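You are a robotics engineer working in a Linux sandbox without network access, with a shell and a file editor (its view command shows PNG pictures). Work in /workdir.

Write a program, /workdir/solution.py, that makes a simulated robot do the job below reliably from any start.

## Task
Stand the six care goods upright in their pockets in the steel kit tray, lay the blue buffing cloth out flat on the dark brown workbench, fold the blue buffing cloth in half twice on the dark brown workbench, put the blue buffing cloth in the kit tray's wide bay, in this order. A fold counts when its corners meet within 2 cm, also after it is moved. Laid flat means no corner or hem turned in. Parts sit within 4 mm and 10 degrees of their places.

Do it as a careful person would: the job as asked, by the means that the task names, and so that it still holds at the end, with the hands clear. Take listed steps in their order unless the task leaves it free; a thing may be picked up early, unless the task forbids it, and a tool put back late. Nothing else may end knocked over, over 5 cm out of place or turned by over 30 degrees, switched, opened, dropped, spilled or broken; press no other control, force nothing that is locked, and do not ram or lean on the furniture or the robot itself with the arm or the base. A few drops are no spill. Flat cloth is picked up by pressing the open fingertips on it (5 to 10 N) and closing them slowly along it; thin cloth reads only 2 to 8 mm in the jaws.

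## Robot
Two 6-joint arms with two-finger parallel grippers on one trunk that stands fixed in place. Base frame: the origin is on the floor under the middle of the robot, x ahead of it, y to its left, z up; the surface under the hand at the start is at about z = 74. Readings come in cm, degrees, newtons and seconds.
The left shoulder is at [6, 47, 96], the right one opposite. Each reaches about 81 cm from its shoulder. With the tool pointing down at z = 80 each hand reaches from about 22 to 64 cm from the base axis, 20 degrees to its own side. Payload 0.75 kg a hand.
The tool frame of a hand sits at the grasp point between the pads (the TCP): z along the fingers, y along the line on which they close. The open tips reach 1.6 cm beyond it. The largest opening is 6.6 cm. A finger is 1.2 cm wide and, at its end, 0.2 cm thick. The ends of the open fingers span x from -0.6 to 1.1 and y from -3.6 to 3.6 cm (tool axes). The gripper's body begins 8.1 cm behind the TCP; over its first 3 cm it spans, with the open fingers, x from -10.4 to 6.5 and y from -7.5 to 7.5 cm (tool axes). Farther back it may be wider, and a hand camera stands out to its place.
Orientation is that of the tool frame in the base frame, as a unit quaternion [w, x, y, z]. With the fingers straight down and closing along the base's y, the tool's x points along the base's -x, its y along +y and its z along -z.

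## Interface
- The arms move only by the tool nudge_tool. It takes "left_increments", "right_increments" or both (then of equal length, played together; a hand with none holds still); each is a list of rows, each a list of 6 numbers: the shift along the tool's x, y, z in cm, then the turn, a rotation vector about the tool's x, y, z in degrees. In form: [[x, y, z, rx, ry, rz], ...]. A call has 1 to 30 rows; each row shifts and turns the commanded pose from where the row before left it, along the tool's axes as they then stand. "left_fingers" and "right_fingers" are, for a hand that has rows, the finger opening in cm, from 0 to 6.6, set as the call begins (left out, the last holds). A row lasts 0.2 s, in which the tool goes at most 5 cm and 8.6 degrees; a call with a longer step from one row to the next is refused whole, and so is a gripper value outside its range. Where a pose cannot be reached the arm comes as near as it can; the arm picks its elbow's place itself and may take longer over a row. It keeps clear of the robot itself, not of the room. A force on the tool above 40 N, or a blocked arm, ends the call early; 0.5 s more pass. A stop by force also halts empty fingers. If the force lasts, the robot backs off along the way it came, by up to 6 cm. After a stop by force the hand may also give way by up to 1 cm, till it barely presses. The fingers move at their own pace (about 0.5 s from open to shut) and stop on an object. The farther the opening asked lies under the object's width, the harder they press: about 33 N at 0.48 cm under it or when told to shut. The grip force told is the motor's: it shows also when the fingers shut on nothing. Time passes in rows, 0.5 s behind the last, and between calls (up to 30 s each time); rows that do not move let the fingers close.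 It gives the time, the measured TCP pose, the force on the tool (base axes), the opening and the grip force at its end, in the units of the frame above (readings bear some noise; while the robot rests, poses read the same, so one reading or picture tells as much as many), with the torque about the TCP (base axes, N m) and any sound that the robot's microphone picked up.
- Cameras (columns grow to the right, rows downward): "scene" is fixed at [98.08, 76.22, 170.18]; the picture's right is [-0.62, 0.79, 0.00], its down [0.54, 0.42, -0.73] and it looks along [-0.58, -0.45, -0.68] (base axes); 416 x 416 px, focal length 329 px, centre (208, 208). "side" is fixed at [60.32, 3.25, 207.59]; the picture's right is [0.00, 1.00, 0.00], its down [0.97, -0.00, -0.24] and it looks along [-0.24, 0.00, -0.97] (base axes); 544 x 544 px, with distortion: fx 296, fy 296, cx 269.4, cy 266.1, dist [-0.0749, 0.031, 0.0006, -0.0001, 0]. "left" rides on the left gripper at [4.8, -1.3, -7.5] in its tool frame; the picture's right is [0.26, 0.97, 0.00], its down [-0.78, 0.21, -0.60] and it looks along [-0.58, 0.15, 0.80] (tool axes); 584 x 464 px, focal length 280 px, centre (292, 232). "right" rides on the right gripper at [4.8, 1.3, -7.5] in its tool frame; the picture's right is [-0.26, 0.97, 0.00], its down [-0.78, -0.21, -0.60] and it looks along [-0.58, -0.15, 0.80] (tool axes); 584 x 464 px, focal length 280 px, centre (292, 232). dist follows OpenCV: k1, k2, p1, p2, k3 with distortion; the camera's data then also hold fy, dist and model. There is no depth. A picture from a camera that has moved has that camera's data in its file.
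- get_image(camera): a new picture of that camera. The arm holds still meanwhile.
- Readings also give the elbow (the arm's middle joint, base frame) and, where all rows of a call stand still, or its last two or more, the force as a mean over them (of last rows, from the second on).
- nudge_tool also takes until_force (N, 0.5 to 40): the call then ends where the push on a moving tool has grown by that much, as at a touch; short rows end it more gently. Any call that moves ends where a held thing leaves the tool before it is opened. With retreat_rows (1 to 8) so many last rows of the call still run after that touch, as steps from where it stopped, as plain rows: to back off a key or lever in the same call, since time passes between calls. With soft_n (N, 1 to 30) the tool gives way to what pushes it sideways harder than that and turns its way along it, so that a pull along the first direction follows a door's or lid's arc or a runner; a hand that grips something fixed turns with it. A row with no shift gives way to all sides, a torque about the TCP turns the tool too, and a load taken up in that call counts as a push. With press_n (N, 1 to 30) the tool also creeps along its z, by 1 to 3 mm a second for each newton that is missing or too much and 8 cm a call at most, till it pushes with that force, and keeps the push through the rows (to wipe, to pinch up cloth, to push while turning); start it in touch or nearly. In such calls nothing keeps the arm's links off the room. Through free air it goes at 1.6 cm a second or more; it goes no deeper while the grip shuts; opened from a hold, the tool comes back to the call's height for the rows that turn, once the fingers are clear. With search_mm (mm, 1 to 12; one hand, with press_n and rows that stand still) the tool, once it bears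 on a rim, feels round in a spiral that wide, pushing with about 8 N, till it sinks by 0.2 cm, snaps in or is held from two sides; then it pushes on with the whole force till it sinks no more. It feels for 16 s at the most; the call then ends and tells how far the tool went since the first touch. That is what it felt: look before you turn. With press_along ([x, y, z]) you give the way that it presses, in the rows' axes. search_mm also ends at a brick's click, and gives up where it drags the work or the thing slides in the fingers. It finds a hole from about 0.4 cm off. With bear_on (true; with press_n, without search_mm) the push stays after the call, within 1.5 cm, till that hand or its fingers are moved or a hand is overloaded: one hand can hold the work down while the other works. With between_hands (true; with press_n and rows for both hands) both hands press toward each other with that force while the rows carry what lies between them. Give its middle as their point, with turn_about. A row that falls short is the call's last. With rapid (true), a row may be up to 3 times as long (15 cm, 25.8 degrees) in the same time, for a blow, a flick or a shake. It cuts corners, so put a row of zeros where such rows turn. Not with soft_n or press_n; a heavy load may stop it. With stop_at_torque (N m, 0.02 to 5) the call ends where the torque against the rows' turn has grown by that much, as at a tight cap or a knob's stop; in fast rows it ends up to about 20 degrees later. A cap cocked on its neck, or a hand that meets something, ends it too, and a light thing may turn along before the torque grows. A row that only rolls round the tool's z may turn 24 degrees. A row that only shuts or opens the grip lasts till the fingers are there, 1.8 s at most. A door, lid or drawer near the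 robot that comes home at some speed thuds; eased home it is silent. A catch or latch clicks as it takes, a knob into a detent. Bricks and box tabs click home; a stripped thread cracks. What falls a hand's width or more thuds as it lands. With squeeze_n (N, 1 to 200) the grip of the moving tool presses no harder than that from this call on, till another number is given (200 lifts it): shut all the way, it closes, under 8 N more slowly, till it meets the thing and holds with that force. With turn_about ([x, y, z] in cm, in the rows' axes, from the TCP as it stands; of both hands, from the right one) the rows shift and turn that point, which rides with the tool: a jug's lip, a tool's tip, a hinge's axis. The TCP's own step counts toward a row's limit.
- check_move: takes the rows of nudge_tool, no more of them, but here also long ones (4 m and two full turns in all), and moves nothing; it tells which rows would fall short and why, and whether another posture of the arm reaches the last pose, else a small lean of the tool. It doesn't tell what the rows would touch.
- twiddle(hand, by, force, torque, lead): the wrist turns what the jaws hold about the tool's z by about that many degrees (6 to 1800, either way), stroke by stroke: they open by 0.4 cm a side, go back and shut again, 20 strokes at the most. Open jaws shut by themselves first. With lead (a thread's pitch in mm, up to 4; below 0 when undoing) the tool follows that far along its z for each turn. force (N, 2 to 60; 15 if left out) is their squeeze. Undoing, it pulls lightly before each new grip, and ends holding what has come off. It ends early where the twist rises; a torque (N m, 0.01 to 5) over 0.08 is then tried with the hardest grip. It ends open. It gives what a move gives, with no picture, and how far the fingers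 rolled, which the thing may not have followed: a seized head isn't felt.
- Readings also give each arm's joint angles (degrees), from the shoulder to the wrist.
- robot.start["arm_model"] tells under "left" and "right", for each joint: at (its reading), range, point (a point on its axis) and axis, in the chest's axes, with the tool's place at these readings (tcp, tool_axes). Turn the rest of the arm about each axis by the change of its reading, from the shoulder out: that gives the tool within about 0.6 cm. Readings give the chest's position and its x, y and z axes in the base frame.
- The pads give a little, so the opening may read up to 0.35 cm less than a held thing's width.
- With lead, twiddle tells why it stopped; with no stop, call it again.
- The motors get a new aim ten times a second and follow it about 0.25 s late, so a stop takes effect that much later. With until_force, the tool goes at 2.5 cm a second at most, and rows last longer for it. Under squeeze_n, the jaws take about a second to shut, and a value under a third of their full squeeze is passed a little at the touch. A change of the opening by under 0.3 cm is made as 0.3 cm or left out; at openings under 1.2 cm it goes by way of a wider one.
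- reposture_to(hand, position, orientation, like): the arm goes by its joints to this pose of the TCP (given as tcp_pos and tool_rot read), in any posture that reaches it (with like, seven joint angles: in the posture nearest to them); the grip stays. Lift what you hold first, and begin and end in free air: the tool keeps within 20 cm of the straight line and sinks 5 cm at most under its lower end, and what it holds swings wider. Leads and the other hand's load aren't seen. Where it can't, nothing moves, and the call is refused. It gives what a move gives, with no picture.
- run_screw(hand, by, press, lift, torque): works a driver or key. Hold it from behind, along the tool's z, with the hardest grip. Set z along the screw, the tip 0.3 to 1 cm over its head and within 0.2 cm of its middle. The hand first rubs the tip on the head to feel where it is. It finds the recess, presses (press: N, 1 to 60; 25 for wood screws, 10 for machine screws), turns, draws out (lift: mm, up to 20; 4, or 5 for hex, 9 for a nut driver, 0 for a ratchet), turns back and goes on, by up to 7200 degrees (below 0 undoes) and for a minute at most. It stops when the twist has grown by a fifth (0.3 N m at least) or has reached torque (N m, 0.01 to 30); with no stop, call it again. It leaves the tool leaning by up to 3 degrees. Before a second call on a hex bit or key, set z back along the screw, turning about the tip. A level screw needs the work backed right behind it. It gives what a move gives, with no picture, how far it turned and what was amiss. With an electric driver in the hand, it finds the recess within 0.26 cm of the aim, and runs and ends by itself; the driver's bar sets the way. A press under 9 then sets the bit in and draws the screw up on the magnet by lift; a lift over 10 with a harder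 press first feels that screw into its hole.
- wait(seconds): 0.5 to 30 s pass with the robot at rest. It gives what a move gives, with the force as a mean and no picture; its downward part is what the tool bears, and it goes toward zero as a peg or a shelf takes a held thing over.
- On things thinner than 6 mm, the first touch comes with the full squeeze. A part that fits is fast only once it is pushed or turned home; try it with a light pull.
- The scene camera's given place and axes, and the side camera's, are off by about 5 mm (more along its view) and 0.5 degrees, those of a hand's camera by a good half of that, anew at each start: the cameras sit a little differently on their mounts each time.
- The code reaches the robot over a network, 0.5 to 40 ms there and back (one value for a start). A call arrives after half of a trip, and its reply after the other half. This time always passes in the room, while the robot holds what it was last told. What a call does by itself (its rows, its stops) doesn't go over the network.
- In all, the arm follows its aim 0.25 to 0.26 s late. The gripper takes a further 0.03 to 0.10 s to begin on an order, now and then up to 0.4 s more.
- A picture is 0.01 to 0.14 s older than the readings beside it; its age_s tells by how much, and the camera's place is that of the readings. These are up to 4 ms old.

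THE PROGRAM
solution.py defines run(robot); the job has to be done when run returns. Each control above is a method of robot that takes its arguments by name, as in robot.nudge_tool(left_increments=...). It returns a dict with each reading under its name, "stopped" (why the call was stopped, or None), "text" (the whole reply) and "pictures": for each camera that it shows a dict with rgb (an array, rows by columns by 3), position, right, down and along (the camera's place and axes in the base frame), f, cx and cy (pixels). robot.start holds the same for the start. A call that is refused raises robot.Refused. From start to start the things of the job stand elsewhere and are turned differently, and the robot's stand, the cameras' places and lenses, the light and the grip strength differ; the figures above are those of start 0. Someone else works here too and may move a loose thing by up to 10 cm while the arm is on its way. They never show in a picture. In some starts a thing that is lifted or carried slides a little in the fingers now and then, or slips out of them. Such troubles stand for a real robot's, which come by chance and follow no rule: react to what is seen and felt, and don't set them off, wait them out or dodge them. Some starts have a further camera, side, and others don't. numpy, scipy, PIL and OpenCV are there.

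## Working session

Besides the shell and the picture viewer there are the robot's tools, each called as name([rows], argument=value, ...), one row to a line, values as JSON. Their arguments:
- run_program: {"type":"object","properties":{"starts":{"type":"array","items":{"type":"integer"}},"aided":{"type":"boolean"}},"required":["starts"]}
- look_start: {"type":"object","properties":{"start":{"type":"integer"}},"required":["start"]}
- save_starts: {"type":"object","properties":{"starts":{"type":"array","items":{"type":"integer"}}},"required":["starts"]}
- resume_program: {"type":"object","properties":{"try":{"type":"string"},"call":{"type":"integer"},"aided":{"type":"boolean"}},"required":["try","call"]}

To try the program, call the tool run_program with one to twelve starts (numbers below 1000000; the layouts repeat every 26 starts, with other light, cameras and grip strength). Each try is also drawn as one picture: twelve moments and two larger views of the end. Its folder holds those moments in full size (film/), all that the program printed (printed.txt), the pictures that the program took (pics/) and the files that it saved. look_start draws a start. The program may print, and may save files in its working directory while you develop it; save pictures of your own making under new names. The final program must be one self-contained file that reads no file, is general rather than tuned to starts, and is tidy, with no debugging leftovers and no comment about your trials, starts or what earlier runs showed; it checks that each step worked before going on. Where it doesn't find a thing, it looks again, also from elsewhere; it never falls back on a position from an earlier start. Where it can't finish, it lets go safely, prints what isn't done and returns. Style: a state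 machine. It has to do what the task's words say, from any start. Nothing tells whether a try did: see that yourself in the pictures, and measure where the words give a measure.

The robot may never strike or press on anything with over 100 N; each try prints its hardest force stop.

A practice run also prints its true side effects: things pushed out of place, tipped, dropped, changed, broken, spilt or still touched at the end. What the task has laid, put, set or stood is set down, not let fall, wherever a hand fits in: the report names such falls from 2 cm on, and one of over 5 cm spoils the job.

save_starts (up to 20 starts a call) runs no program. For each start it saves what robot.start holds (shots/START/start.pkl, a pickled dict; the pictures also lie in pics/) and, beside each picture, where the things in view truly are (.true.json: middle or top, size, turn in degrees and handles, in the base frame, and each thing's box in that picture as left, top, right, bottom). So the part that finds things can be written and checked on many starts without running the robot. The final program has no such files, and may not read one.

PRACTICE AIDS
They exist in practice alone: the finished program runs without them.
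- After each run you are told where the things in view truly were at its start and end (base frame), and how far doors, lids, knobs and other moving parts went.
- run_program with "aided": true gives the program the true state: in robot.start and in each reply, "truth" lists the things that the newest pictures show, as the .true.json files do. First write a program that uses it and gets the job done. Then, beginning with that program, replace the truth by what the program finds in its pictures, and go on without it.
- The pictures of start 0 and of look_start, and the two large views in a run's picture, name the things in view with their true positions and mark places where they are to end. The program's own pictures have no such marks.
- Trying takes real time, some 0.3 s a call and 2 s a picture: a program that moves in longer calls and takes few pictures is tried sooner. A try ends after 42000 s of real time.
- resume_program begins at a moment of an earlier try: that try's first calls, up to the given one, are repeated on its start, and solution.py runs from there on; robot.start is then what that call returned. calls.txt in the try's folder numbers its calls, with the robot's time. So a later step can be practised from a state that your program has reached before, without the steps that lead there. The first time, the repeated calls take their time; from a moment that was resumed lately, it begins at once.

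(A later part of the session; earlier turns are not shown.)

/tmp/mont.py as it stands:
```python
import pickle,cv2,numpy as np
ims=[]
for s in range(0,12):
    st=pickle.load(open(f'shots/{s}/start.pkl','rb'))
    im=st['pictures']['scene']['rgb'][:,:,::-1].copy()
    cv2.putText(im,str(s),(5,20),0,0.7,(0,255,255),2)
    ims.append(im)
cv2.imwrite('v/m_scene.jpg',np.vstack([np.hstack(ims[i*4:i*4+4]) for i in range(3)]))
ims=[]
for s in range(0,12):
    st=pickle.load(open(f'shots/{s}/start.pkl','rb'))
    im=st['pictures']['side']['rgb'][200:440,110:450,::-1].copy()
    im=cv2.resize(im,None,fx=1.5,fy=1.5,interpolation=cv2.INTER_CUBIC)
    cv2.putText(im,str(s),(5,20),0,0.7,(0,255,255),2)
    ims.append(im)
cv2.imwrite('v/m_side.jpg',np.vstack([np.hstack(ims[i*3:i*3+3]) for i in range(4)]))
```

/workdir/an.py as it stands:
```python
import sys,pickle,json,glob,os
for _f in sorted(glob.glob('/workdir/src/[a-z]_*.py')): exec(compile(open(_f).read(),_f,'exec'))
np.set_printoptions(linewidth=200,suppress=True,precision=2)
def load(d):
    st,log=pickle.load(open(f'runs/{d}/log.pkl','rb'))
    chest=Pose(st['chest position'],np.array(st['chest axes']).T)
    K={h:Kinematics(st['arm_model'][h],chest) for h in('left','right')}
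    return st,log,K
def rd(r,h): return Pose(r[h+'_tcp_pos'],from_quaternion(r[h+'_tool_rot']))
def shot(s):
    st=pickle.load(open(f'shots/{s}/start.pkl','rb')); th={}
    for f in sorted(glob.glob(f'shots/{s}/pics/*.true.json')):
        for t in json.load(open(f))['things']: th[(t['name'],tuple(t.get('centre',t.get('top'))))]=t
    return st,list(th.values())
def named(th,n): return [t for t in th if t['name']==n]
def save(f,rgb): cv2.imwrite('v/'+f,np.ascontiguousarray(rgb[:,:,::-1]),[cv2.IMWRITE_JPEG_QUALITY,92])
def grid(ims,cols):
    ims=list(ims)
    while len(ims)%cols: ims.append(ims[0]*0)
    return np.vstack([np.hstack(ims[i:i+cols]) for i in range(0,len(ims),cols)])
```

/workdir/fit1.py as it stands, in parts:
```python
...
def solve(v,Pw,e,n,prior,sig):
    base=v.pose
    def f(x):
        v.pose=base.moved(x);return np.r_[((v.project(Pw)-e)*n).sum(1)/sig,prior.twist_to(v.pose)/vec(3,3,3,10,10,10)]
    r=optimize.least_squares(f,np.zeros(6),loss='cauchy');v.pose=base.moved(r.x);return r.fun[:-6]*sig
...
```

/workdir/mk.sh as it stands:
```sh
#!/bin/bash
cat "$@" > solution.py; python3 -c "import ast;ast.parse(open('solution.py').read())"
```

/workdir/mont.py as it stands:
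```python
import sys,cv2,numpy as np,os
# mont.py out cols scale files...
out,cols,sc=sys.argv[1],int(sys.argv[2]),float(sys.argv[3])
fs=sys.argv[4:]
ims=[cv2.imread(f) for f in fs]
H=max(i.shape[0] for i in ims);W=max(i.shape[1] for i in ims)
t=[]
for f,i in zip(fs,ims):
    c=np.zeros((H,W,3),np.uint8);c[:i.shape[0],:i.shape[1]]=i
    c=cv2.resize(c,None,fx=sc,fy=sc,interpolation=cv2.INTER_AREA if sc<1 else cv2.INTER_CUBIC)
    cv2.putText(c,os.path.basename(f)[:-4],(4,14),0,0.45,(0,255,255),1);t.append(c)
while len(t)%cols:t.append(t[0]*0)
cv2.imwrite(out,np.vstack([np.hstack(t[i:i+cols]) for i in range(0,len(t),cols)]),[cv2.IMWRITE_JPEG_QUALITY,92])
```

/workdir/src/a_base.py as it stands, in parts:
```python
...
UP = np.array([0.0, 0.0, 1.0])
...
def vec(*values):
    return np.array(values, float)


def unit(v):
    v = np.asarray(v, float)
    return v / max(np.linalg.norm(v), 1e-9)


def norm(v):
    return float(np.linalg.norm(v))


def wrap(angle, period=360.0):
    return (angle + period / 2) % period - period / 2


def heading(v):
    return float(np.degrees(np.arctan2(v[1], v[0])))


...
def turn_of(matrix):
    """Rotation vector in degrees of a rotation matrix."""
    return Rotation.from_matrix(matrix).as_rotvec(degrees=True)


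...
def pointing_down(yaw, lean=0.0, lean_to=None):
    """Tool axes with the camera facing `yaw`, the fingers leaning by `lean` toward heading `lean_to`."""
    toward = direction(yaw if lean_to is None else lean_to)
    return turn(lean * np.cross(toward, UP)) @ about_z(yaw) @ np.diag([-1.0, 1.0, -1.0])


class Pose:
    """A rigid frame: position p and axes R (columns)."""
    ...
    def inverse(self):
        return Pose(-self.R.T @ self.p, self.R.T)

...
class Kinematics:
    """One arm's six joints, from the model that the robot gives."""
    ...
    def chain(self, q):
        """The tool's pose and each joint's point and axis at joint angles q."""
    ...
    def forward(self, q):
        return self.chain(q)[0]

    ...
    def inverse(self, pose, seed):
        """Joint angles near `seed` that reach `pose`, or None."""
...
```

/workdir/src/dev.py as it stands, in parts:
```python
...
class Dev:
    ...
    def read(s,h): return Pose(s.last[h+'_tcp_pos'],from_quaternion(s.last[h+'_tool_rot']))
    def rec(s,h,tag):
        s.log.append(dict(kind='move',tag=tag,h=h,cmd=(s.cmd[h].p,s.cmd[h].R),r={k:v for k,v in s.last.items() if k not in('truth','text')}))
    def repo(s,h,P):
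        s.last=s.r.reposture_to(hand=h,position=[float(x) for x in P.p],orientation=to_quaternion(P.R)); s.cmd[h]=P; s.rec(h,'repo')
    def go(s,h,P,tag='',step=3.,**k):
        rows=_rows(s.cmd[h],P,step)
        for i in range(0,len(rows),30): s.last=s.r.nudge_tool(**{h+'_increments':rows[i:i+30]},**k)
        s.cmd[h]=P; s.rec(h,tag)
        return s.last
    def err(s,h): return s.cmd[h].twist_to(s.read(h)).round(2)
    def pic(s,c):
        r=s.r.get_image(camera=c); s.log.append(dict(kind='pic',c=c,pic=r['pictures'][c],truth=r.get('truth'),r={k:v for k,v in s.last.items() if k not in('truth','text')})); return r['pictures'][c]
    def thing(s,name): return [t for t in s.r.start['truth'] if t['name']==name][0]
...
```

```bash
cd /workdir
cat > exp/e3.py <<'E'
def run(robot):
    d=Dev(robot); f=open('out.txt','w')
    def P(*a): print(*a,file=f,flush=True)
    def cl():
        d.pic('side'); t=[t for t in d.log[-1]['truth'] if 'cloth' in t['name']][0]; P('  cloth',d.last['clock'],t['own_corners'],t['lies_open'],t['top_z']); return np.array(t['own_corners'])
    def rep(h,tag): P(tag,d.read(h).p,d.err(h),d.last[h+'_wrist_force'],d.last[h+'_opening'],d.last[h+'_gripper_force'],d.last['stopped'],round(time.time()-t0))
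    t0=time.time()
    c=cl(); cen=np.array(d.thing('blue buffing cloth')['centre'])
    h='right'
    d.repo('left',Pose([30,50,105],pointing_down(0)))
    i=int(np.argmin(c[:,1])) 
    i=1
    u=unit((cen-c[i])*vec(1,1,0)); g=c[i]+u*2
    yaw=wrap(heading(u)+90-30,180)+30
    d.repo(h,Pose([g[0],g[1],90],pointing_down(yaw))); d.pic(h)
    d.go(h,Pose([g[0],g[1],78],pointing_down(yaw)),right_fingers=5);rep(h,'above');d.pic(h)
    for z in (76.5,75.5,74.5,73.5):
        d.go(h,Pose([g[0],g[1],z],pointing_down(yaw)));rep(h,'down')
    d.pic(h)
    for o in (4,3,2,0):
        d.go(h,d.cmd[h],right_fingers=o);rep(h,'close');d.pic(h)
    d.go(h,Pose([g[0],g[1],85],pointing_down(yaw)),step=2);rep(h,'lift');d.pic(h);cl();d.pic('scene')
    d.go(h,Pose([42,-10,100],pointing_down(yaw)),step=2);rep(h,'lift');d.pic(h);cl();d.pic('scene')
    d.go(h,Pose([42,-10,120],pointing_down(yaw,20,45)),step=2);rep(h,'lift');d.pic(h);cl();d.pic('scene')
    robot.wait(seconds=2);cl()
    d.repo('left',Pose([35,25,100],pointing_down(-70,50)));d.pic('left')
    d.go(h,Pose([42,-10,112],pointing_down(yaw,20,45)),step=2);cl();d.pic('left')
    d.go(h,Pose([42,-45,80],pointing_down(yaw)),step=2);rep(h,'lay');cl();d.pic('scene');d.pic(h)
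    d.save()
E
./mk.sh src/a_base.py src/dev.py exp/e3.py; cat shots/1/pics/000_side.true.json | grep -o '"own_corners[^}]*'
```

```text
"own_corners": [[48.4, -13.6, 74.2], [57.3, -13.3, 74.1], [50.3, -12.5, 79.3], [38.9, 1.7, 74.1]], "lies_open": 0.17, "box": [267, 292, 315, 360]
```

run_program(starts=[1], aided=true)

```text
start 1: the program crashed; ended at 2 s after 3 calls; force stops 0; side effects: none; picture: runs/005_start1/film.png
truly, at the start (base frame, cm): steel kit tray middle [37.1, 32.0, 75.4], turned -91.0 degrees; polish bottle middle [59.5, 35.2, 78.4], turned -171.0 degrees; wax jar middle [62.9, 8.6, 76.0], turned -174.0 degrees; buffing bar middle [72.6, 32.4, 77.1], turned -46.0 degrees; buffing bar middle [60.2, 19.6, 77.1], turned 83.0 degrees; scouring block middle [75.7, 38.5, 76.3], turned 22.0 degrees; hand brush middle [60.2, 27.6, 76.5], turned -128.0 degrees; blue buffing cloth middle [47.2, -7.3, 76.7], its own corners [[48.4, -13.6, 74.2], [57.3, -13.3, 74.1], [50.3, -12.5, 79.3], [38.9, 1.7, 74.1]], 17% lying open; dark brown workbench top [60.0, -30.5, 74.0], turned -90.0 degrees; kit tray's wide bay top [37.0, 28.5, 74.4], turned -91.0 degrees
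truly, at the end (base frame, cm): steel kit tray middle [37.1, 32.0, 75.4], turned -91.0 degrees; polish bottle middle [59.5, 35.2, 78.4], turned -171.0 degrees; wax jar middle [62.9, 8.6, 76.0], turned -174.0 degrees; buffing bar middle [72.6, 32.4, 77.1], turned -46.0 degrees; buffing bar middle [60.2, 19.6, 77.1], turned 83.0 degrees; scouring block middle [75.7, 38.5, 76.3], turned 22.0 degrees; hand brush middle [60.2, 27.6, 76.5], turned -128.0 degrees; blue buffing cloth middle [47.2, -7.3, 76.7], its own corners [[48.4, -13.6, 74.2], [57.3, -13.3, 74.1], [50.3, -12.5, 79.3], [38.9, 1.7, 74.1]], 17% lying open; dark brown workbench top [60.0, -30.5, 74.0], turned -90.0 degrees; kit tray's wide bay top [37.0, 28.5, 74.4], turned -91.0 degrees
Traceback (most recent call last):
  File "solution.py", line 184, in run
    d.repo(h,Pose([g[0],g[1],90],pointing_down(yaw))); d.pic(h)
    ~~~~~~^^^^^^^^^^^^^^^^^^^^^^^^^^^^^^^^^^^^^^^^^^^
  File "solution.py", line 159, in repo
    s.last=s.r.reposture_to(hand=h,position=[float(x) for x in P.p],orientation=to_quaternion(P.R)); s.cmd[h]=P; s.rec(h,'repo')
           ~~~~~~~~~~~~~~~~^^^^^^^^^^^^^^^^^^^^^^^^^^^^^^^^^^^^^^^^^^^^^^^^^^^^^^^^^^^^^^^^^^^^^^^^
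Refused: it found no way there; nothing moved
```

```bash
cd /workdir; cat >> src/dev.py <<'E'
SH={'left':vec(6,47,96),'right':vec(6,-47,96)}
def leaned(h,p,yaw,least=0,reach=57.5):
    p=np.array(p,float); out=heading(p-SH[h])
    for lean in range(least,91,2):
        R=pointing_down(yaw,lean,out)
        if norm(p-20*R[:,2]-SH[h])<reach: break
    return Pose(p,R)
E
sed -i 's/Pose(\[\([^]]*\]\?,[^]]*\]\?,[0-9z]*\)\],pointing_down(yaw))/leaned(h,[\1],yaw)/g' exp/e3.py; grep -n leaned exp/e3.py | cut -c1-120; ./mk.sh src/a_base.py src/dev.py exp/e3.py
```

```text
15:    d.repo(h,leaned(h,[g[0],g[1],90],yaw)); d.pic(h)
16:    d.go(h,leaned(h,[g[0],g[1],78],yaw),right_fingers=5);rep(h,'above');d.pic(h)
18:        d.go(h,leaned(h,[g[0],g[1],z],yaw));rep(h,'down')
22:    d.go(h,leaned(h,[g[0],g[1],85],yaw),step=2);rep(h,'lift');d.pic(h);cl();d.pic('scene')
23:    d.go(h,leaned(h,[42,-10,100],yaw),step=2);rep(h,'lift');d.pic(h);cl();d.pic('scene')
28:    d.go(h,leaned(h,[42,-45,80],yaw),step=2);rep(h,'lay');cl();d.pic('scene');d.pic(h)
```

run_program(starts=[1], aided=true)

```text
start 1: the program ran to its end; ended at 35 s after 42 calls; force stops 0; side effects: ck cloth is still touched; picture: runs/006_start1/film.png
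truly, at the start (base frame, cm): steel kit tray middle [37.1, 32.0, 75.4], turned -91.0 degrees; polish bottle middle [59.5, 35.2, 78.4], turned -171.0 degrees; wax jar middle [62.9, 8.6, 76.0], turned -174.0 degrees; buffing bar middle [72.6, 32.4, 77.1], turned -46.0 degrees; buffing bar middle [60.2, 19.6, 77.1], turned 83.0 degrees; scouring block middle [75.7, 38.5, 76.3], turned 22.0 degrees; hand brush middle [60.2, 27.6, 76.5], turned -128.0 degrees; blue buffing cloth middle [47.2, -7.3, 76.7], its own corners [[48.4, -13.6, 74.2], [57.3, -13.3, 74.1], [50.3, -12.5, 79.3], [38.9, 1.7, 74.1]], 17% lying open; dark brown workbench top [60.0, -30.5, 74.0], turned -90.0 degrees; kit tray's wide bay top [37.0, 28.5, 74.4], turned -91.0 degrees
truly, at the end (base frame, cm): steel kit tray middle [37.1, 32.0, 75.4], turned -91.0 degrees; polish bottle middle [59.5, 35.2, 78.4], turned -171.0 degrees; wax jar middle [62.9, 8.6, 76.0], turned -174.0 degrees; buffing bar middle [72.6, 32.4, 77.1], turned -46.0 degrees; buffing bar middle [60.2, 19.6, 77.1], turned 83.0 degrees; scouring block middle [75.7, 38.5, 76.3], turned 22.0 degrees; hand brush middle [60.2, 27.6, 76.5], turned -128.0 degrees; blue buffing cloth middle [39.1, -26.4, 75.1], its own corners [[46.8, -36.1, 74.2], [42.5, -44.9, 77.2], [53.5, -14.1, 74.5], [31.7, -7.8, 74.1]], 50% lying open; dark brown workbench top [60.0, -30.5, 74.0], turned -90.0 degrees; kit tray's wide bay top [37.0, 28.5, 74.4], turned -91.0 degrees; polishing cloth middle [59.3, -68.2, 74.1], its own corners [[50.4, -61.0, 74.2], [52.1, -76.6, 74.1], [67.8, -75.2, 74.1], [66.1, -59.6, 74.1]], 100% lying open; washer middle [70.4, -48.2, 76.0], turned -90.0 degrees; washer middle [71.2, -42.3, 76.0], turned -90.0 degrees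; sleeve nut middle [72.2, -45.3, 76.4], turned -23.0 degrees; wide washer middle [72.2, -39.5, 76.6], turned -88.0 degrees; washer middle [70.8, -34.7, 76.0], turned -90.0 degrees
```

```bash
cd /workdir; cat runs/006_start1/out.txt; P=runs/006_start1/pics; ls $P | grep png | tr '\n' ' '; python3 mont.py v/a.jpg 5 0.62 $(ls $P/*.png | tail -n +7 | grep -v side)
```

```text
  cloth 0.0 [[48.4, -13.6, 74.2], [57.3, -13.3, 74.1], [50.3, -12.5, 79.3], [38.9, 1.7, 74.1]] 0.17 81.9
above [ 54.92 -12.85  76.87] [-0.66 -0.57 -1.13 -1.2   1.41 -0.21] [-4.4, -2.6, 0.3] 5.0 0.0 None 4
down [ 55.05 -12.74  75.64] [-0.53 -0.46 -0.86 -1.03  1.11 -0.21] [-3.8, -1.5, 2.6] 5.0 0.1 None 6
down [ 55.39 -12.54  75.59] [-0.19 -0.26  0.09 -0.25  0.22 -0.25] [-4.9, -3.1, 10.4] 5.01 0.2 None 8
down [ 55.73 -12.25  75.6 ] [ 0.15  0.03  1.1   0.41 -0.46 -0.33] [-4.9, -4.2, 16.7] 5.03 0.7 None 10
down [ 56.12 -11.93  75.59] [ 0.54  0.35  2.09  1.18 -1.34 -0.37] [-6.6, -5.4, 22.2] 5.03 0.4 None 13
close [ 56.07 -11.68  75.58] [ 0.49  0.6   2.08  1.53 -1.29 -0.18] [-4.1, -2.7, 21.3] 4.05 0.8 None 16
close [ 56.15 -11.47  75.57] [ 0.57  0.81  2.07  1.85 -1.63 -0.17] [-5.3, 0.5, 18.2] 3.01 2.4 None 21
close [ 56.01 -11.33  75.56] [ 0.43  0.95  2.06  1.68 -1.59  0.07] [-3.8, -1.9, 19.6] 2.02 1.0 None 24
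close [ 55.85 -11.1   75.57] [ 0.27  1.18  2.07  1.69 -1.46  0.49] [-5.3, -1.9, 19.4] 0.22 5.0 None 36
lift [ 54.67 -12.7   82.02] [-0.91 -0.42 -2.98 -2.05  2.68  0.2 ] [-0.2, -0.3, -0.9] 0.2 3.2 None 41
  cloth 18.4 [[47.5, -14.3, 74.2], [56.7, -10.9, 82.4], [50.8, -12.3, 79.7], [38.9, 1.7, 74.1]] 0.17 82.4
lift [ 41.98 -10.35  97.65] [-0.02 -0.35 -2.35 -1.99  1.64  0.1 ] [0.0, -0.5, -0.4] 0.2 3.5 None 49
  cloth 21.1 [[41.4, -19.3, 75.1], [43.3, -8.0, 97.4], [37.9, -10.6, 79.5], [38.9, 1.9, 74.1]] 0.16 97.8
lift [ 42.02 -10.04 116.05] [ 0.02 -0.04 -3.95 -3.03  2.75 -0.03] [-0.2, -1.4, -0.5] 0.2 3.8 None 55
  cloth 23.5 [[37.0, -17.2, 92.3], [44.0, -8.0, 116.3], [44.1, -9.0, 77.0], [38.4, 0.7, 74.1]] 0.12 116.3
  cloth 23.5 [[37.7, -16.0, 92.4], [44.0, -8.0, 116.6], [49.3, -9.6, 77.5], [38.3, 0.1, 74.1]] 0.13 116.6
  cloth 29.3 [[38.8, -17.4, 83.5], [43.3, -7.9, 107.7], [49.5, -9.3, 74.1], [38.3, 0.2, 74.1]] 0.17 107.7
lay [ 40.24 -46.39  78.2 ] [-1.76 -1.39 -1.8  -2.03  2.41 -0.05] [0.4, 0.1, 0.9] 0.2 3.8 None 81
  cloth 34.6 [[46.8, -36.1, 74.2], [42.5, -44.9, 77.2], [53.5, -14.1, 74.4], [31.7, -7.8, 74.1]] 0.5 77.9
000_left.png 000_right.png 000_scene.png 000_side.png 001_side.png 004_right.png 006_right.png 012_right.png 014_right.png 016_right.png 019_right.png 022_right.png 024_right.png 025_side.png 026_scene.png 028_right.png 029_side.png 030_scene.png 032_right.png 033_side.png 034_scene.png 036_side.png 038_left.png 041_side.png 042_left.png 045_side.png 046_scene.png 047_right.png 
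```

View /workdir/v/a.jpg

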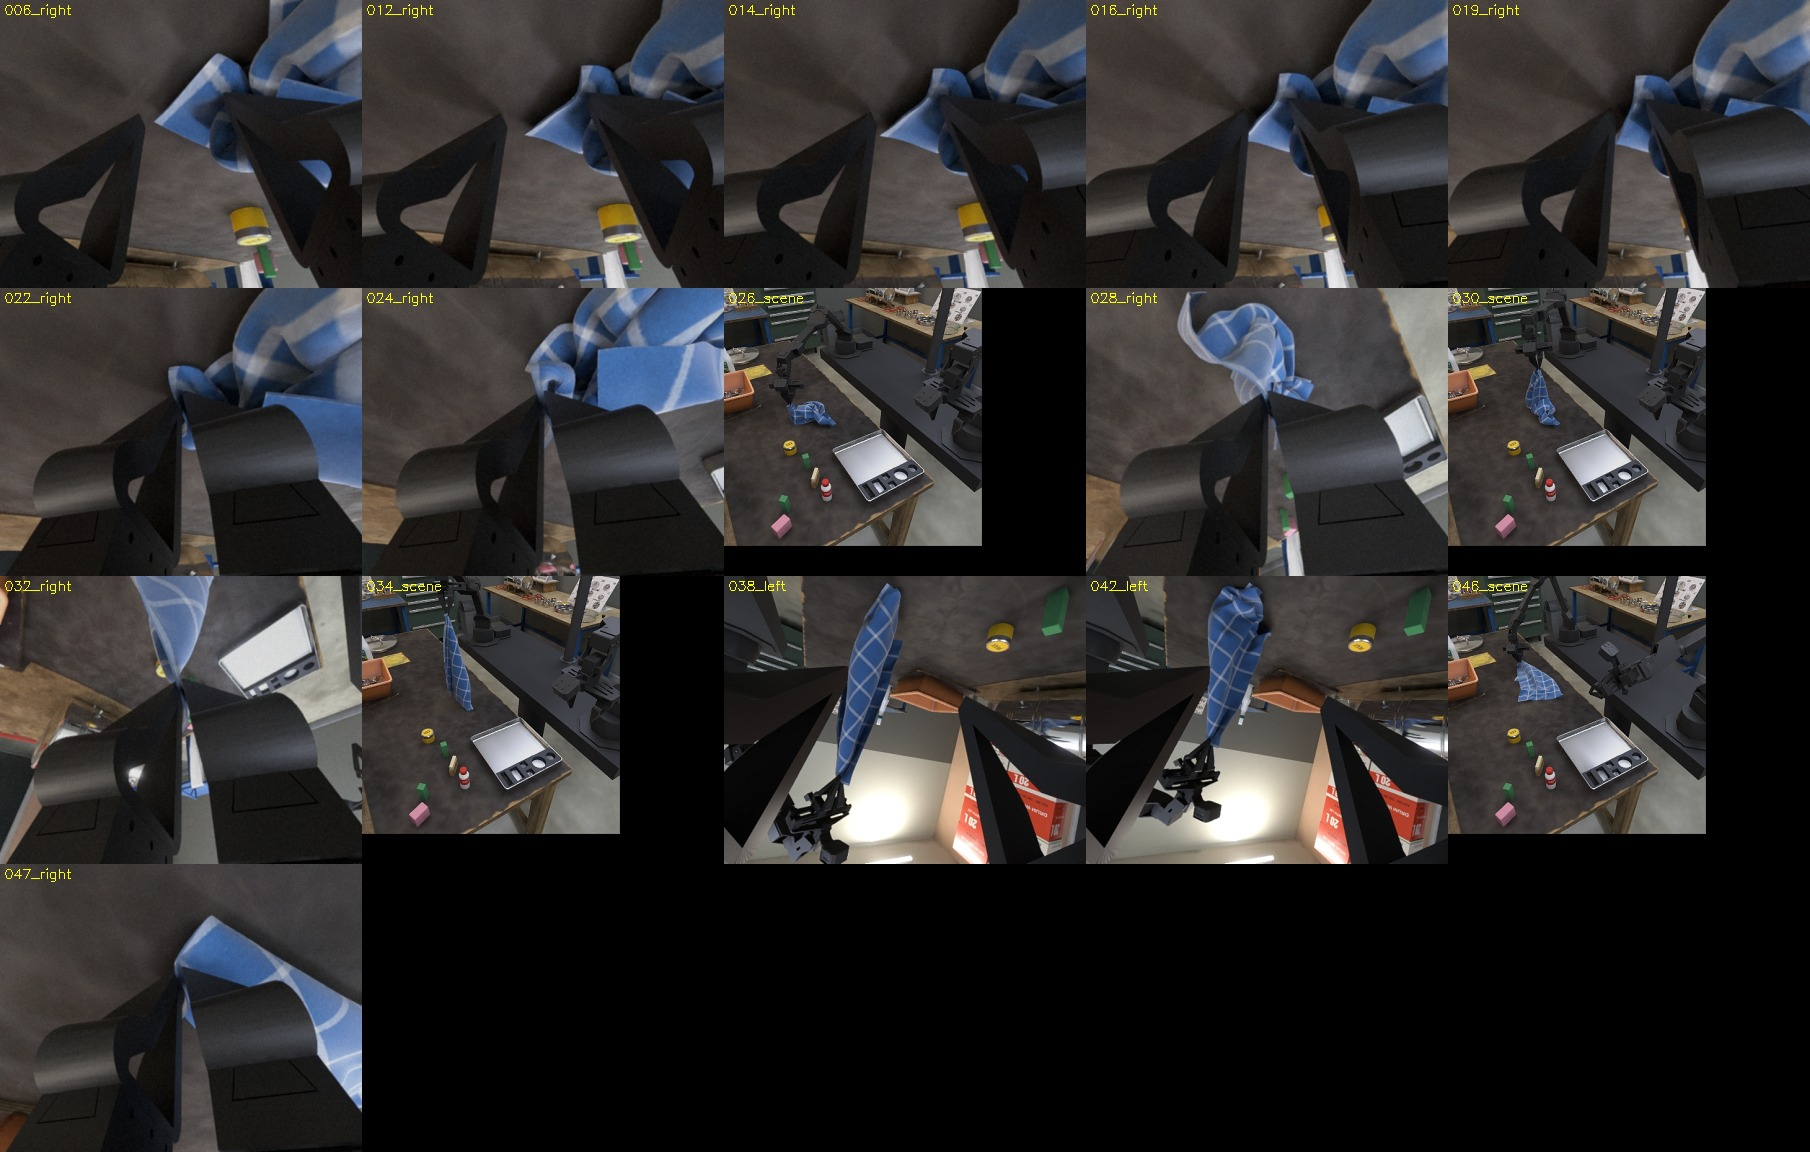

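```bash
cd /workdir; P=runs/006_start1/pics; python3 mont.py v/a.jpg 2 1.3 $P/045_side.png $P/038_left.png
```

```text
(no output)
```

View /workdir/v/a.jpg

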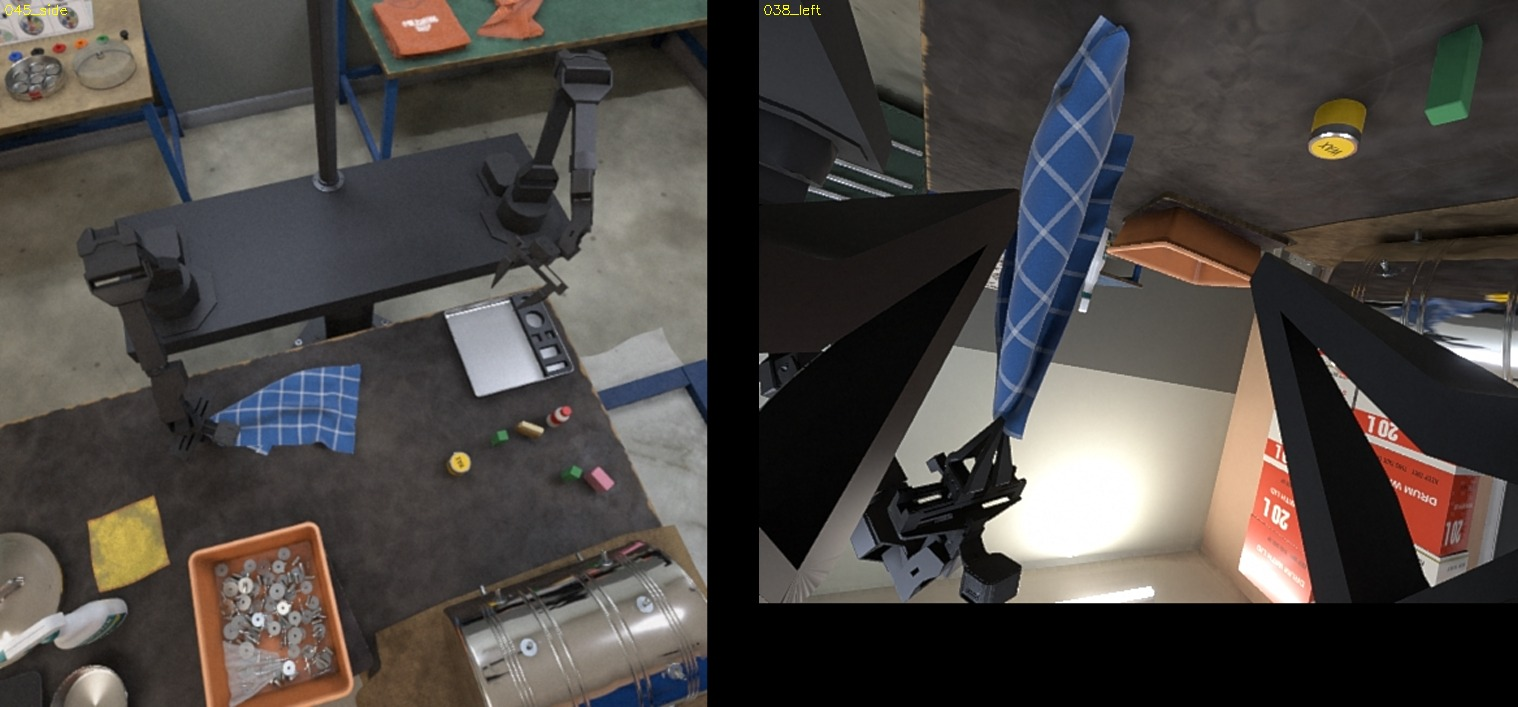

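```bash
cd /workdir; cat > exp/e4.py <<'E'
def run(robot):
    d=Dev(robot); rng=np.random.default_rng(1); st=robot.start
    chest=Pose(st['chest position'],np.array(st['chest axes']).T)
    K={h:Kinematics(st['arm_model'][h],chest) for h in('left','right')}
    H=('left','right');q={}
    for h,sg in zip(H,(1,-1)):
        d.repo(h,Pose([42,40*sg,105],pointing_down(0))); q[h]=K[h].inverse(d.cmd[h],np.array(d.last[h+'_joint angles'])[K[h].used])
    def goq(Q,tag,n=None):
        n=n or int(max(np.abs(Q[h]-q[h]).max() for h in H)/3)+1; kw={}
        for h in H:
            rows=[]
            for i in range(1,n+1):
                P=K[h].forward(q[h]+(Q[h]-q[h])*i/n); e=d.cmd[h].inverse()@P; rows.append([float(x) for x in list(e.p)+list(turn_of(e.R))]); d.cmd[h]=P
            kw[h+'_increments']=rows; q[h]=Q[h]
        d.last=robot.nudge_tool(**kw)
        for h in H: d.rec(h,tag)
    for it in range(14):
        Q={}
        for h,sg in zip(H,(1,-1)):
            while 1:
                p=vec(rng.uniform(32,68),sg*rng.uniform(22,55),rng.uniform(97,115))
                qq=K[h].inverse(Pose(p,pointing_down(rng.uniform(-40,40),rng.uniform(0,35),rng.uniform(-60,60))),q[h])
                if qq is not None and 15<qq[4]<115 and qq[2]>30 and abs(qq[3])<60 and np.abs(qq-q[h]).max()<70: break
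            Q[h]=qq
        goq(Q,'big',max(6,int(max(np.abs(Q[h]-q[h]).max() for h in H)/2.4)+1))
        s={h:rng.choice([-1.,1.],6) for h in H}
        for k in (1.0,1.0,1.0,0.5,0.2,0.2) if it%2 else (3.5,):
            goq({h:q[h]+k*s[h] for h in H},'small',3 if k>3 else 1)
        if it%2: goq(dict(q),'still',2)
    d.repo('right',Pose([40,-12,100],pointing_down(0)))
    d.repo('left',Pose([40,14,99],pointing_down(-90,50)));d.pic('left')
    d.repo('right',Pose([40,-12,100],pointing_down(90)));d.pic('left')
    d.go('right',d.cmd['right'],right_fingers=2);d.pic('left')
    d.save()
E
./mk.sh src/a_base.py src/dev.py exp/e4.py
```

```text
(no output)
```

run_program(starts=[1,2,7,20])

```text
start 1: the program ran to its end; ended at 119 s after 79 calls; force stops 0; side effects: none; picture: runs/007_start1/film.png
truly, at the start (base frame, cm): steel kit tray middle [37.1, 32.0, 75.4], turned -91.0 degrees; polish bottle middle [59.5, 35.2, 78.4], turned -171.0 degrees; wax jar middle [62.9, 8.6, 76.0], turned -174.0 degrees; buffing bar middle [72.6, 32.4, 77.1], turned -46.0 degrees; buffing bar middle [60.2, 19.6, 77.1], turned 83.0 degrees; scouring block middle [75.7, 38.5, 76.3], turned 22.0 degrees; hand brush middle [60.2, 27.6, 76.5], turned -128.0 degrees; blue buffing cloth middle [47.2, -7.3, 76.7], its own corners [[48.4, -13.6, 74.2], [57.3, -13.3, 74.1], [50.3, -12.5, 79.3], [38.9, 1.7, 74.1]], 17% lying open; dark brown workbench top [60.0, -30.5, 74.0], turned -90.0 degrees; kit tray's wide bay top [37.0, 28.5, 74.4], turned -91.0 degrees
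truly, at the end (base frame, cm): steel kit tray middle [37.1, 32.0, 75.4], turned -91.0 degrees; polish bottle middle [59.5, 35.2, 78.4], turned -171.0 degrees; wax jar middle [62.9, 8.6, 76.0], turned -174.0 degrees; buffing bar middle [72.6, 32.4, 77.1], turned -46.0 degrees; buffing bar middle [60.2, 19.6, 77.1], turned 83.0 degrees; scouring block middle [75.7, 38.5, 76.3], turned 22.0 degrees; hand brush middle [60.2, 27.6, 76.5], turned -128.0 degrees; blue buffing cloth middle [47.2, -7.3, 76.7], its own corners [[48.4, -13.6, 74.2], [57.3, -13.3, 74.1], [50.3, -12.5, 79.3], [38.9, 1.7, 74.1]], 17% lying open; dark brown workbench top [60.0, -30.5, 74.0], turned -90.0 degrees; kit tray's wide bay top [37.0, 28.5, 74.4], turned -91.0 degrees

start 2: the program ran to its end; ended at 120 s after 79 calls; force stops 0; side effects: none; picture: runs/007_start2/film.png
truly, at the start (base frame, cm): steel kit tray middle [40.0, 24.1, 75.4], turned -180.0 degrees; polish bottle middle [71.1, 12.6, 78.4], turned -151.0 degrees; wax jar middle [75.2, 35.9, 76.0], turned -40.0 degrees; buffing bar middle [67.0, 24.6, 77.1], turned 143.0 degrees; buffing bar middle [61.1, 27.5, 77.1], turned -17.0 degrees; scouring block middle [60.8, 7.5, 76.3], turned -93.0 degrees; hand brush middle [58.5, -5.5, 76.5], turned -159.0 degrees; blue buffing cloth middle [42.4, -8.3, 76.0], its own corners [[46.5, -11.4, 74.1], [56.0, -8.5, 74.1], [51.6, -9.6, 78.4], [27.9, -11.2, 74.2]], 23% lying open; dark brown workbench top [60.0, -30.5, 74.0], turned -90.0 degrees; kit tray's wide bay top [36.5, 24.1, 74.4], turned -180.0 degrees
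truly, at the end (base frame, cm): steel kit tray middle [40.0, 24.1, 75.4], turned -180.0 degrees; polish bottle middle [71.1, 12.6, 78.4], turned -151.0 degrees; wax jar middle [75.2, 35.9, 76.0], turned -40.0 degrees; buffing bar middle [67.0, 24.6, 77.1], turned 143.0 degrees; buffing bar middle [61.1, 27.5, 77.1], turned -17.0 degrees; scouring block middle [60.8, 7.5, 76.3], turned -93.0 degrees; hand brush middle [58.5, -5.5, 76.5], turned -159.0 degrees; blue buffing cloth middle [42.4, -8.3, 76.0], its own corners [[46.5, -11.4, 74.1], [56.0, -8.5, 74.1], [51.6, -9.6, 78.4], [27.9, -11.2, 74.2]], 23% lying open; dark brown workbench top [60.0, -30.5, 74.0], turned -90.0 degrees; kit tray's wide bay top [36.5, 24.1, 74.4], turned -180.0 degrees; washer middle [70.8, -34.7, 76.0], turned -90.0 degrees

start 7: the program ran to its end; ended at 120 s after 79 calls; force stops 0; side effects: none; picture: runs/007_start7/film.png
truly, at the start (base frame, cm): steel kit tray middle [35.0, 27.9, 75.4], turned -92.0 degrees; polish bottle middle [57.7, 21.4, 78.4], turned -4.0 degrees; wax jar middle [65.7, 22.5, 76.0], turned -96.0 degrees; buffing bar middle [58.8, 30.7, 77.1], turned 55.0 degrees; buffing bar middle [58.3, 36.2, 77.1], turned 122.0 degrees; scouring block middle [53.2, 10.3, 76.3], turned 162.0 degrees; hand brush middle [45.3, 5.1, 76.5], turned 120.0 degrees; blue buffing cloth middle [41.9, -12.7, 76.6], its own corners [[42.3, -18.6, 74.1], [52.3, -20.7, 74.1], [43.9, -18.9, 76.9], [34.3, -8.2, 74.1]], 18% lying open; dark brown workbench top [55.0, -35.5, 74.0], turned -90.0 degrees; kit tray's wide bay top [34.9, 24.4, 74.4], turned -92.0 degrees
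truly, at the end (base frame, cm): steel kit tray middle [35.0, 27.9, 75.4], turned -92.0 degrees; polish bottle middle [57.7, 21.4, 78.4], turned -4.0 degrees; wax jar middle [65.7, 22.5, 76.0], turned -96.0 degrees; buffing bar middle [58.8, 30.7, 77.1], turned 55.0 degrees; buffing bar middle [58.3, 36.2, 77.1], turned 122.0 degrees; scouring block middle [53.2, 10.3, 76.3], turned 162.0 degrees; hand brush middle [45.3, 5.1, 76.5], turned 120.0 degrees; blue buffing cloth middle [41.9, -12.7, 76.6], its own corners [[42.3, -18.6, 74.1], [52.3, -20.7, 74.1], [43.9, -18.9, 76.9], [34.3, -8.2, 74.1]], 18% lying open; dark brown workbench top [55.0, -35.5, 74.0], turned -90.0 degrees; kit tray's wide bay top [34.9, 24.4, 74.4], turned -92.0 degrees; sleeve nut middle [83.9, 19.0, 93.5], turned -90.0 degrees; washer middle [65.8, -39.7, 76.0], turned -90.0 degrees

start 20: the program ran to its end; ended at 118 s after 79 calls; force stops 0; side effects: none; picture: runs/007_start20/film.png
truly, at the start (base frame, cm): steel kit tray middle [38.0, 33.4, 75.4], turned -90.0 degrees; polish bottle middle [55.5, 28.5, 78.4], turned 39.0 degrees; wax jar middle [64.7, 12.3, 76.0], turned 86.0 degrees; buffing bar middle [73.6, 42.4, 77.1], turned 46.0 degrees; buffing bar middle [73.8, 32.1, 77.1], turned 169.0 degrees; scouring block middle [74.5, 19.5, 76.3], turned 27.0 degrees; hand brush middle [58.5, 37.3, 76.5], turned -103.0 degrees; blue buffing cloth middle [40.9, -12.1, 76.5], its own corners [[43.7, -18.1, 74.1], [53.2, -16.0, 74.1], [44.9, -17.9, 78.3], [28.1, -6.3, 74.2]], 19% lying open; dark brown workbench top [60.0, -30.5, 74.0], turned -90.0 degrees; kit tray's wide bay top [37.9, 29.9, 74.4], turned -90.0 degrees
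truly, at the end (base frame, cm): steel kit tray middle [38.0, 33.4, 75.4], turned -90.0 degrees; polish bottle middle [55.5, 28.5, 78.4], turned 39.0 degrees; wax jar middle [64.7, 12.3, 76.0], turned 86.0 degrees; buffing bar middle [73.6, 42.4, 77.1], turned 46.0 degrees; buffing bar middle [73.8, 32.1, 77.1], turned 169.0 degrees; scouring block middle [74.5, 19.5, 76.3], turned 27.0 degrees; hand brush middle [58.5, 37.3, 76.5], turned -103.0 degrees; blue buffing cloth middle [40.9, -12.1, 76.5], its own corners [[43.7, -18.1, 74.1], [53.2, -16.0, 74.1], [44.9, -17.9, 78.3], [28.1, -6.3, 74.2]], 19% lying open; dark brown workbench top [60.0, -30.5, 74.0], turned -90.0 degrees; kit tray's wide bay top [37.9, 29.9, 74.4], turned -90.0 degrees; washer middle [70.8, -34.7, 76.0], turned -90.0 degrees; sleeve nut middle [72.8, -32.5, 76.3], turned 36.0 degrees
```

```bash
cd /workdir; cat > t.py <<'E'
from an import *
def torque(k,q):
    tool,pts,ax=k.chain(q)
    ms=[(0.8,(pts[1]+pts[2])/2,1),(0.6,(pts[2]+pts[4])/2,2),(0.9,pts[4]+(tool.p-pts[4])*0.42-tool.R[:,0]*1.0,5)]
    return np.array([sum(np.cross(c-pts[i],-9.81*m*UP)@ax[i] for m,c,j in ms if j>=i) for i in range(6)])/100
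for s in (1,2,7,20):
  st,log,K=load(f'007_start{s}')
  for h in ('left','right'):
    k=K[h];R=[];prev=None
    for e in log:
        if e['kind']!='move' or e['h']!=h: continue
        q=k.inverse(rd(e['r'],h),np.array(e['r'][h+'_joint angles'])[k.used]);qc=k.inverse(Pose(*e['cmd']),q)
        if prev is not None and e['tag']!='repo': R.append((e['tag'],q-qc,qc-prev[1],q-prev[0],torque(k,q)))
        prev=(q,qc)
    out=[]
    for j in range(6):
        S=[r for r in R if abs(r[3][j])>0.08 and r[0]=='small']
        A=np.array([[r[4][j],-np.sign(r[3][j]),-np.sign(r[3][j])*abs(r[4][j])] for r in S]);y=np.array([r[1][j] for r in S])
        if j in(0,3,5): A=A[:,:2]
        x=np.linalg.solve(A.T@A+0.01*np.eye(A.shape[1]),A.T@y);out.append(f"{x} {np.std(y-A@x):.2f}")
    print(s,h,' | '.join(out))
    if s==1 and h=='right':
        for r in R[:21]: print('    ',r[0].ljust(5),'e',r[1],'dqc',r[2].round(1),'dq',r[3].round(1),'tau',r[4][1:5])
E
python3 t.py; P=runs/007_start20/pics; python3 mont.py v/a.jpg 3 1 $(ls $P/*left.png | tail -3)
```

```text
1 left [0.   0.21] 0.16 | [ 0.19  0.7  -0.03] 0.17 | [ 0.13  1.74 -0.4 ] 0.21 | [0.6 0.1] 0.20 | [0.52 0.12 0.06] 0.19 | [1.79 0.27] 0.20
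1 right [0.   0.21] 0.11 | [0.15 0.26 0.07] 0.32 | [ 0.18 -2.96  0.92] 0.34 | [0.22 0.17] 0.12 | [0.62 0.06 0.27] 0.24 | [-1.26  0.29] 0.18
     big   e [-0.3   0.34  1.4   0.19  0.22 -0.59] dqc [  1.9  24.6 -34.8  -3.8 -15.9  40. ] dq [  1.5  23.5 -33.3  -3.7 -15.8  39.2] tau [7.34 3.86 0.11 0.35]
     small e [0.19 1.98 0.08 0.16 0.43 0.5 ] dqc [-3.5 -3.5  3.5 -3.5 -3.5 -3.5] dq [-3.  -1.9  2.2 -3.5 -3.3 -2.4] tau [7.23 3.9  0.15 0.39]
     big   e [-0.38  1.7   0.17 -0.16 -0.1   0.3 ] dqc [ 11.9  -8.6  11.1  17.7   8.3 -49. ] dq [ 11.3  -8.9  11.2  17.4   7.7 -49.2] tau [ 6.4   3.82 -0.13  0.3 ]
     small e [ 0.15  1.81  1.02 -0.06  0.01 -0.59] dqc [-1. -1. -1.  1.  1.  1.] dq [-0.5 -0.9 -0.1  1.1  1.1  0.1] tau [ 6.31  3.82 -0.14  0.3 ]
     small e [ 0.02  1.97  0.66 -0.25  0.47 -0.52] dqc [-1. -1. -1.  1.  1.  1.] dq [-1.1 -0.8 -1.4  0.8  1.5  1.1] tau [ 6.23  3.81 -0.15  0.3 ]
     small e [ 0.19  1.75  0.75 -0.26  0.28 -0.2 ] dqc [-1. -1. -1.  1.  1.  1.] dq [-0.8 -1.2 -0.9  1.   0.8  1.3] tau [ 6.11  3.81 -0.16  0.32]
     small e [ 0.12  1.73  0.92 -0.08  0.3  -0.4 ] dqc [-0.5 -0.5 -0.5  0.5  0.5  0.5] dq [-0.6 -0.5 -0.3  0.7  0.5  0.3] tau [ 6.06  3.8  -0.17  0.32]
     small e [ 0.29  1.65  1.07 -0.22  0.15 -0.37] dqc [-0.2 -0.2 -0.2  0.2  0.2  0.2] dq [-0.  -0.3 -0.1  0.1  0.   0.2] tau [ 6.03  3.8  -0.17  0.33]
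     small e [ 0.42  1.61  1.02 -0.45  0.13  0.04] dqc [-0.2 -0.2 -0.2  0.2  0.2  0.2] dq [-0.1 -0.2 -0.2 -0.   0.2  0.6] tau [ 6.01  3.8  -0.17  0.33]
     still e [ 0.41  1.61  0.95 -0.44  0.18  0.04] dqc [ 0.  0. -0. -0.  0.  0.] dq [-0.   0.  -0.1  0.   0.1 -0. ] tau [ 6.01  3.8  -0.17  0.33]
     big   e [ 0.12  0.84  0.3   0.08 -0.14  0.18] dqc [-24.1 -21.7  30.6  -9.8   8.9 -31.9] dq [-24.3 -22.5  29.9  -9.2   8.5 -31.7] tau [ 3.69  3.65 -0.1   0.13]
     small e [-0.32 -0.02  0.21 -0.09  0.08  0.5 ] dqc [ 3.5  3.5  3.5  3.5 -3.5 -3.5] dq [ 3.1  2.6  3.4  3.3 -3.3 -3.2] tau [ 3.92  3.62 -0.15  0.09]
     big   e [-0.35  0.25  1.05  0.1   0.13  0.04] dqc [ 10.2   1.8 -13.3  -8.9   7.7   2.8] dq [ 10.2   2.  -12.5  -8.7   7.8   2.3] tau [ 4.13  3.62 -0.03  0.12]
     small e [-0.21  0.96  1.35 -0.2   0.04 -0.4 ] dqc [ 1. -1. -1.  1. -1.  1.] dq [ 1.1 -0.3 -0.7  0.7 -1.1  0.6] tau [ 4.12  3.64 -0.04  0.15]
     small e [-0.07  1.1   1.   -0.27  0.4   0.04] dqc [ 1. -1. -1.  1. -1.  1.] dq [ 1.1 -0.9 -1.4  0.9 -0.6  1.4] tau [ 4.04  3.65 -0.05  0.19]
     small e [-0.28  1.01  1.12 -0.07  0.32 -0.49] dqc [ 1. -1. -1.  1. -1.  1.] dq [ 0.8 -1.1 -0.9  1.2 -1.1  0.5] tau [ 3.95  3.66 -0.07  0.23]
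     small e [-0.11  0.86  1.25 -0.25  0.11 -0.09] dqc [ 0.5 -0.5 -0.5  0.5 -0.5  0.5] dq [ 0.7 -0.6 -0.4  0.3 -0.7  0.9] tau [ 3.89  3.67 -0.07  0.25]
     small e [-0.29  1.1   0.68 -0.17  0.51 -0.1 ] dqc [ 0.2 -0.2 -0.2  0.2 -0.2  0.2] dq [ 0.   0.  -0.8  0.3  0.2  0.2] tau [ 3.89  3.67 -0.07  0.26]
     small e [-0.08  1.    0.88 -0.24  0.2   0.09] dqc [ 0.2 -0.2 -0.2  0.2 -0.2  0.2] dq [ 0.4 -0.3 -0.   0.1 -0.5  0.4] tau [ 3.86  3.67 -0.07  0.27]
     still e [-0.06  1.02  0.82 -0.25  0.24  0.11] dqc [-0.  0. -0.  0.  0. -0.] dq [ 0.   0.  -0.1 -0.   0.   0. ] tau [ 3.86  3.67 -0.07  0.27]
     big   e [-0.22  0.44  1.02  0.2   0.38 -0.51] dqc [ 15.4  36.  -21.9 -15.5 -16.9  60.4] dq [ 15.2  35.4 -21.7 -15.1 -16.7  59.8] tau [7.28 3.83 0.19 0.29]
2 left [0.   0.18] 0.14 | [0.18 0.5  0.02] 0.13 | [ 0.16  1.41 -0.26] 0.21 | [0.91 0.13] 0.20 | [ 0.46  0.2  -0.38] 0.16 | [-0.72  0.2 ] 0.22
2 right [0.   0.31] 0.16 | [0.15 0.55 0.01] 0.30 | [ 0.19 -2.48  0.76] 0.29 | [0.6  0.17] 0.15 | [0.46 0.09 0.19] 0.25 | [-0.35  0.28] 0.16
7 left [0.   0.28] 0.19 | [ 0.15  0.93 -0.08] 0.23 | [ 0.2   3.06 -0.73] 0.35 | [0.78 0.15] 0.22 | [0.2  0.09 0.3 ] 0.20 | [0.17 0.14] 0.24
7 right [0.   0.24] 0.11 | [0.15 0.11 0.1 ] 0.21 | [ 0.23 -2.1   0.64] 0.42 | [0.36 0.19] 0.15 | [ 0.4   0.33 -0.74] 0.30 | [-0.81  0.32] 0.16
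20 left [0.   0.25] 0.15 | [ 0.18  0.67 -0.04] 0.23 | [ 0.16  0.9  -0.11] 0.20 | [0.47 0.21] 0.20 | [0.08 0.07 0.39] 0.17 | [-2.4   0.12] 0.31
20 right [0.   0.28] 0.16 | [ 0.16  0.72 -0.01] 0.29 | [ 0.15 -1.6   0.53] 0.42 | [0.3 0.2] 0.16 | [ 0.82  0.13 -0.27] 0.30 | [-2.88  0.25] 0.21
```

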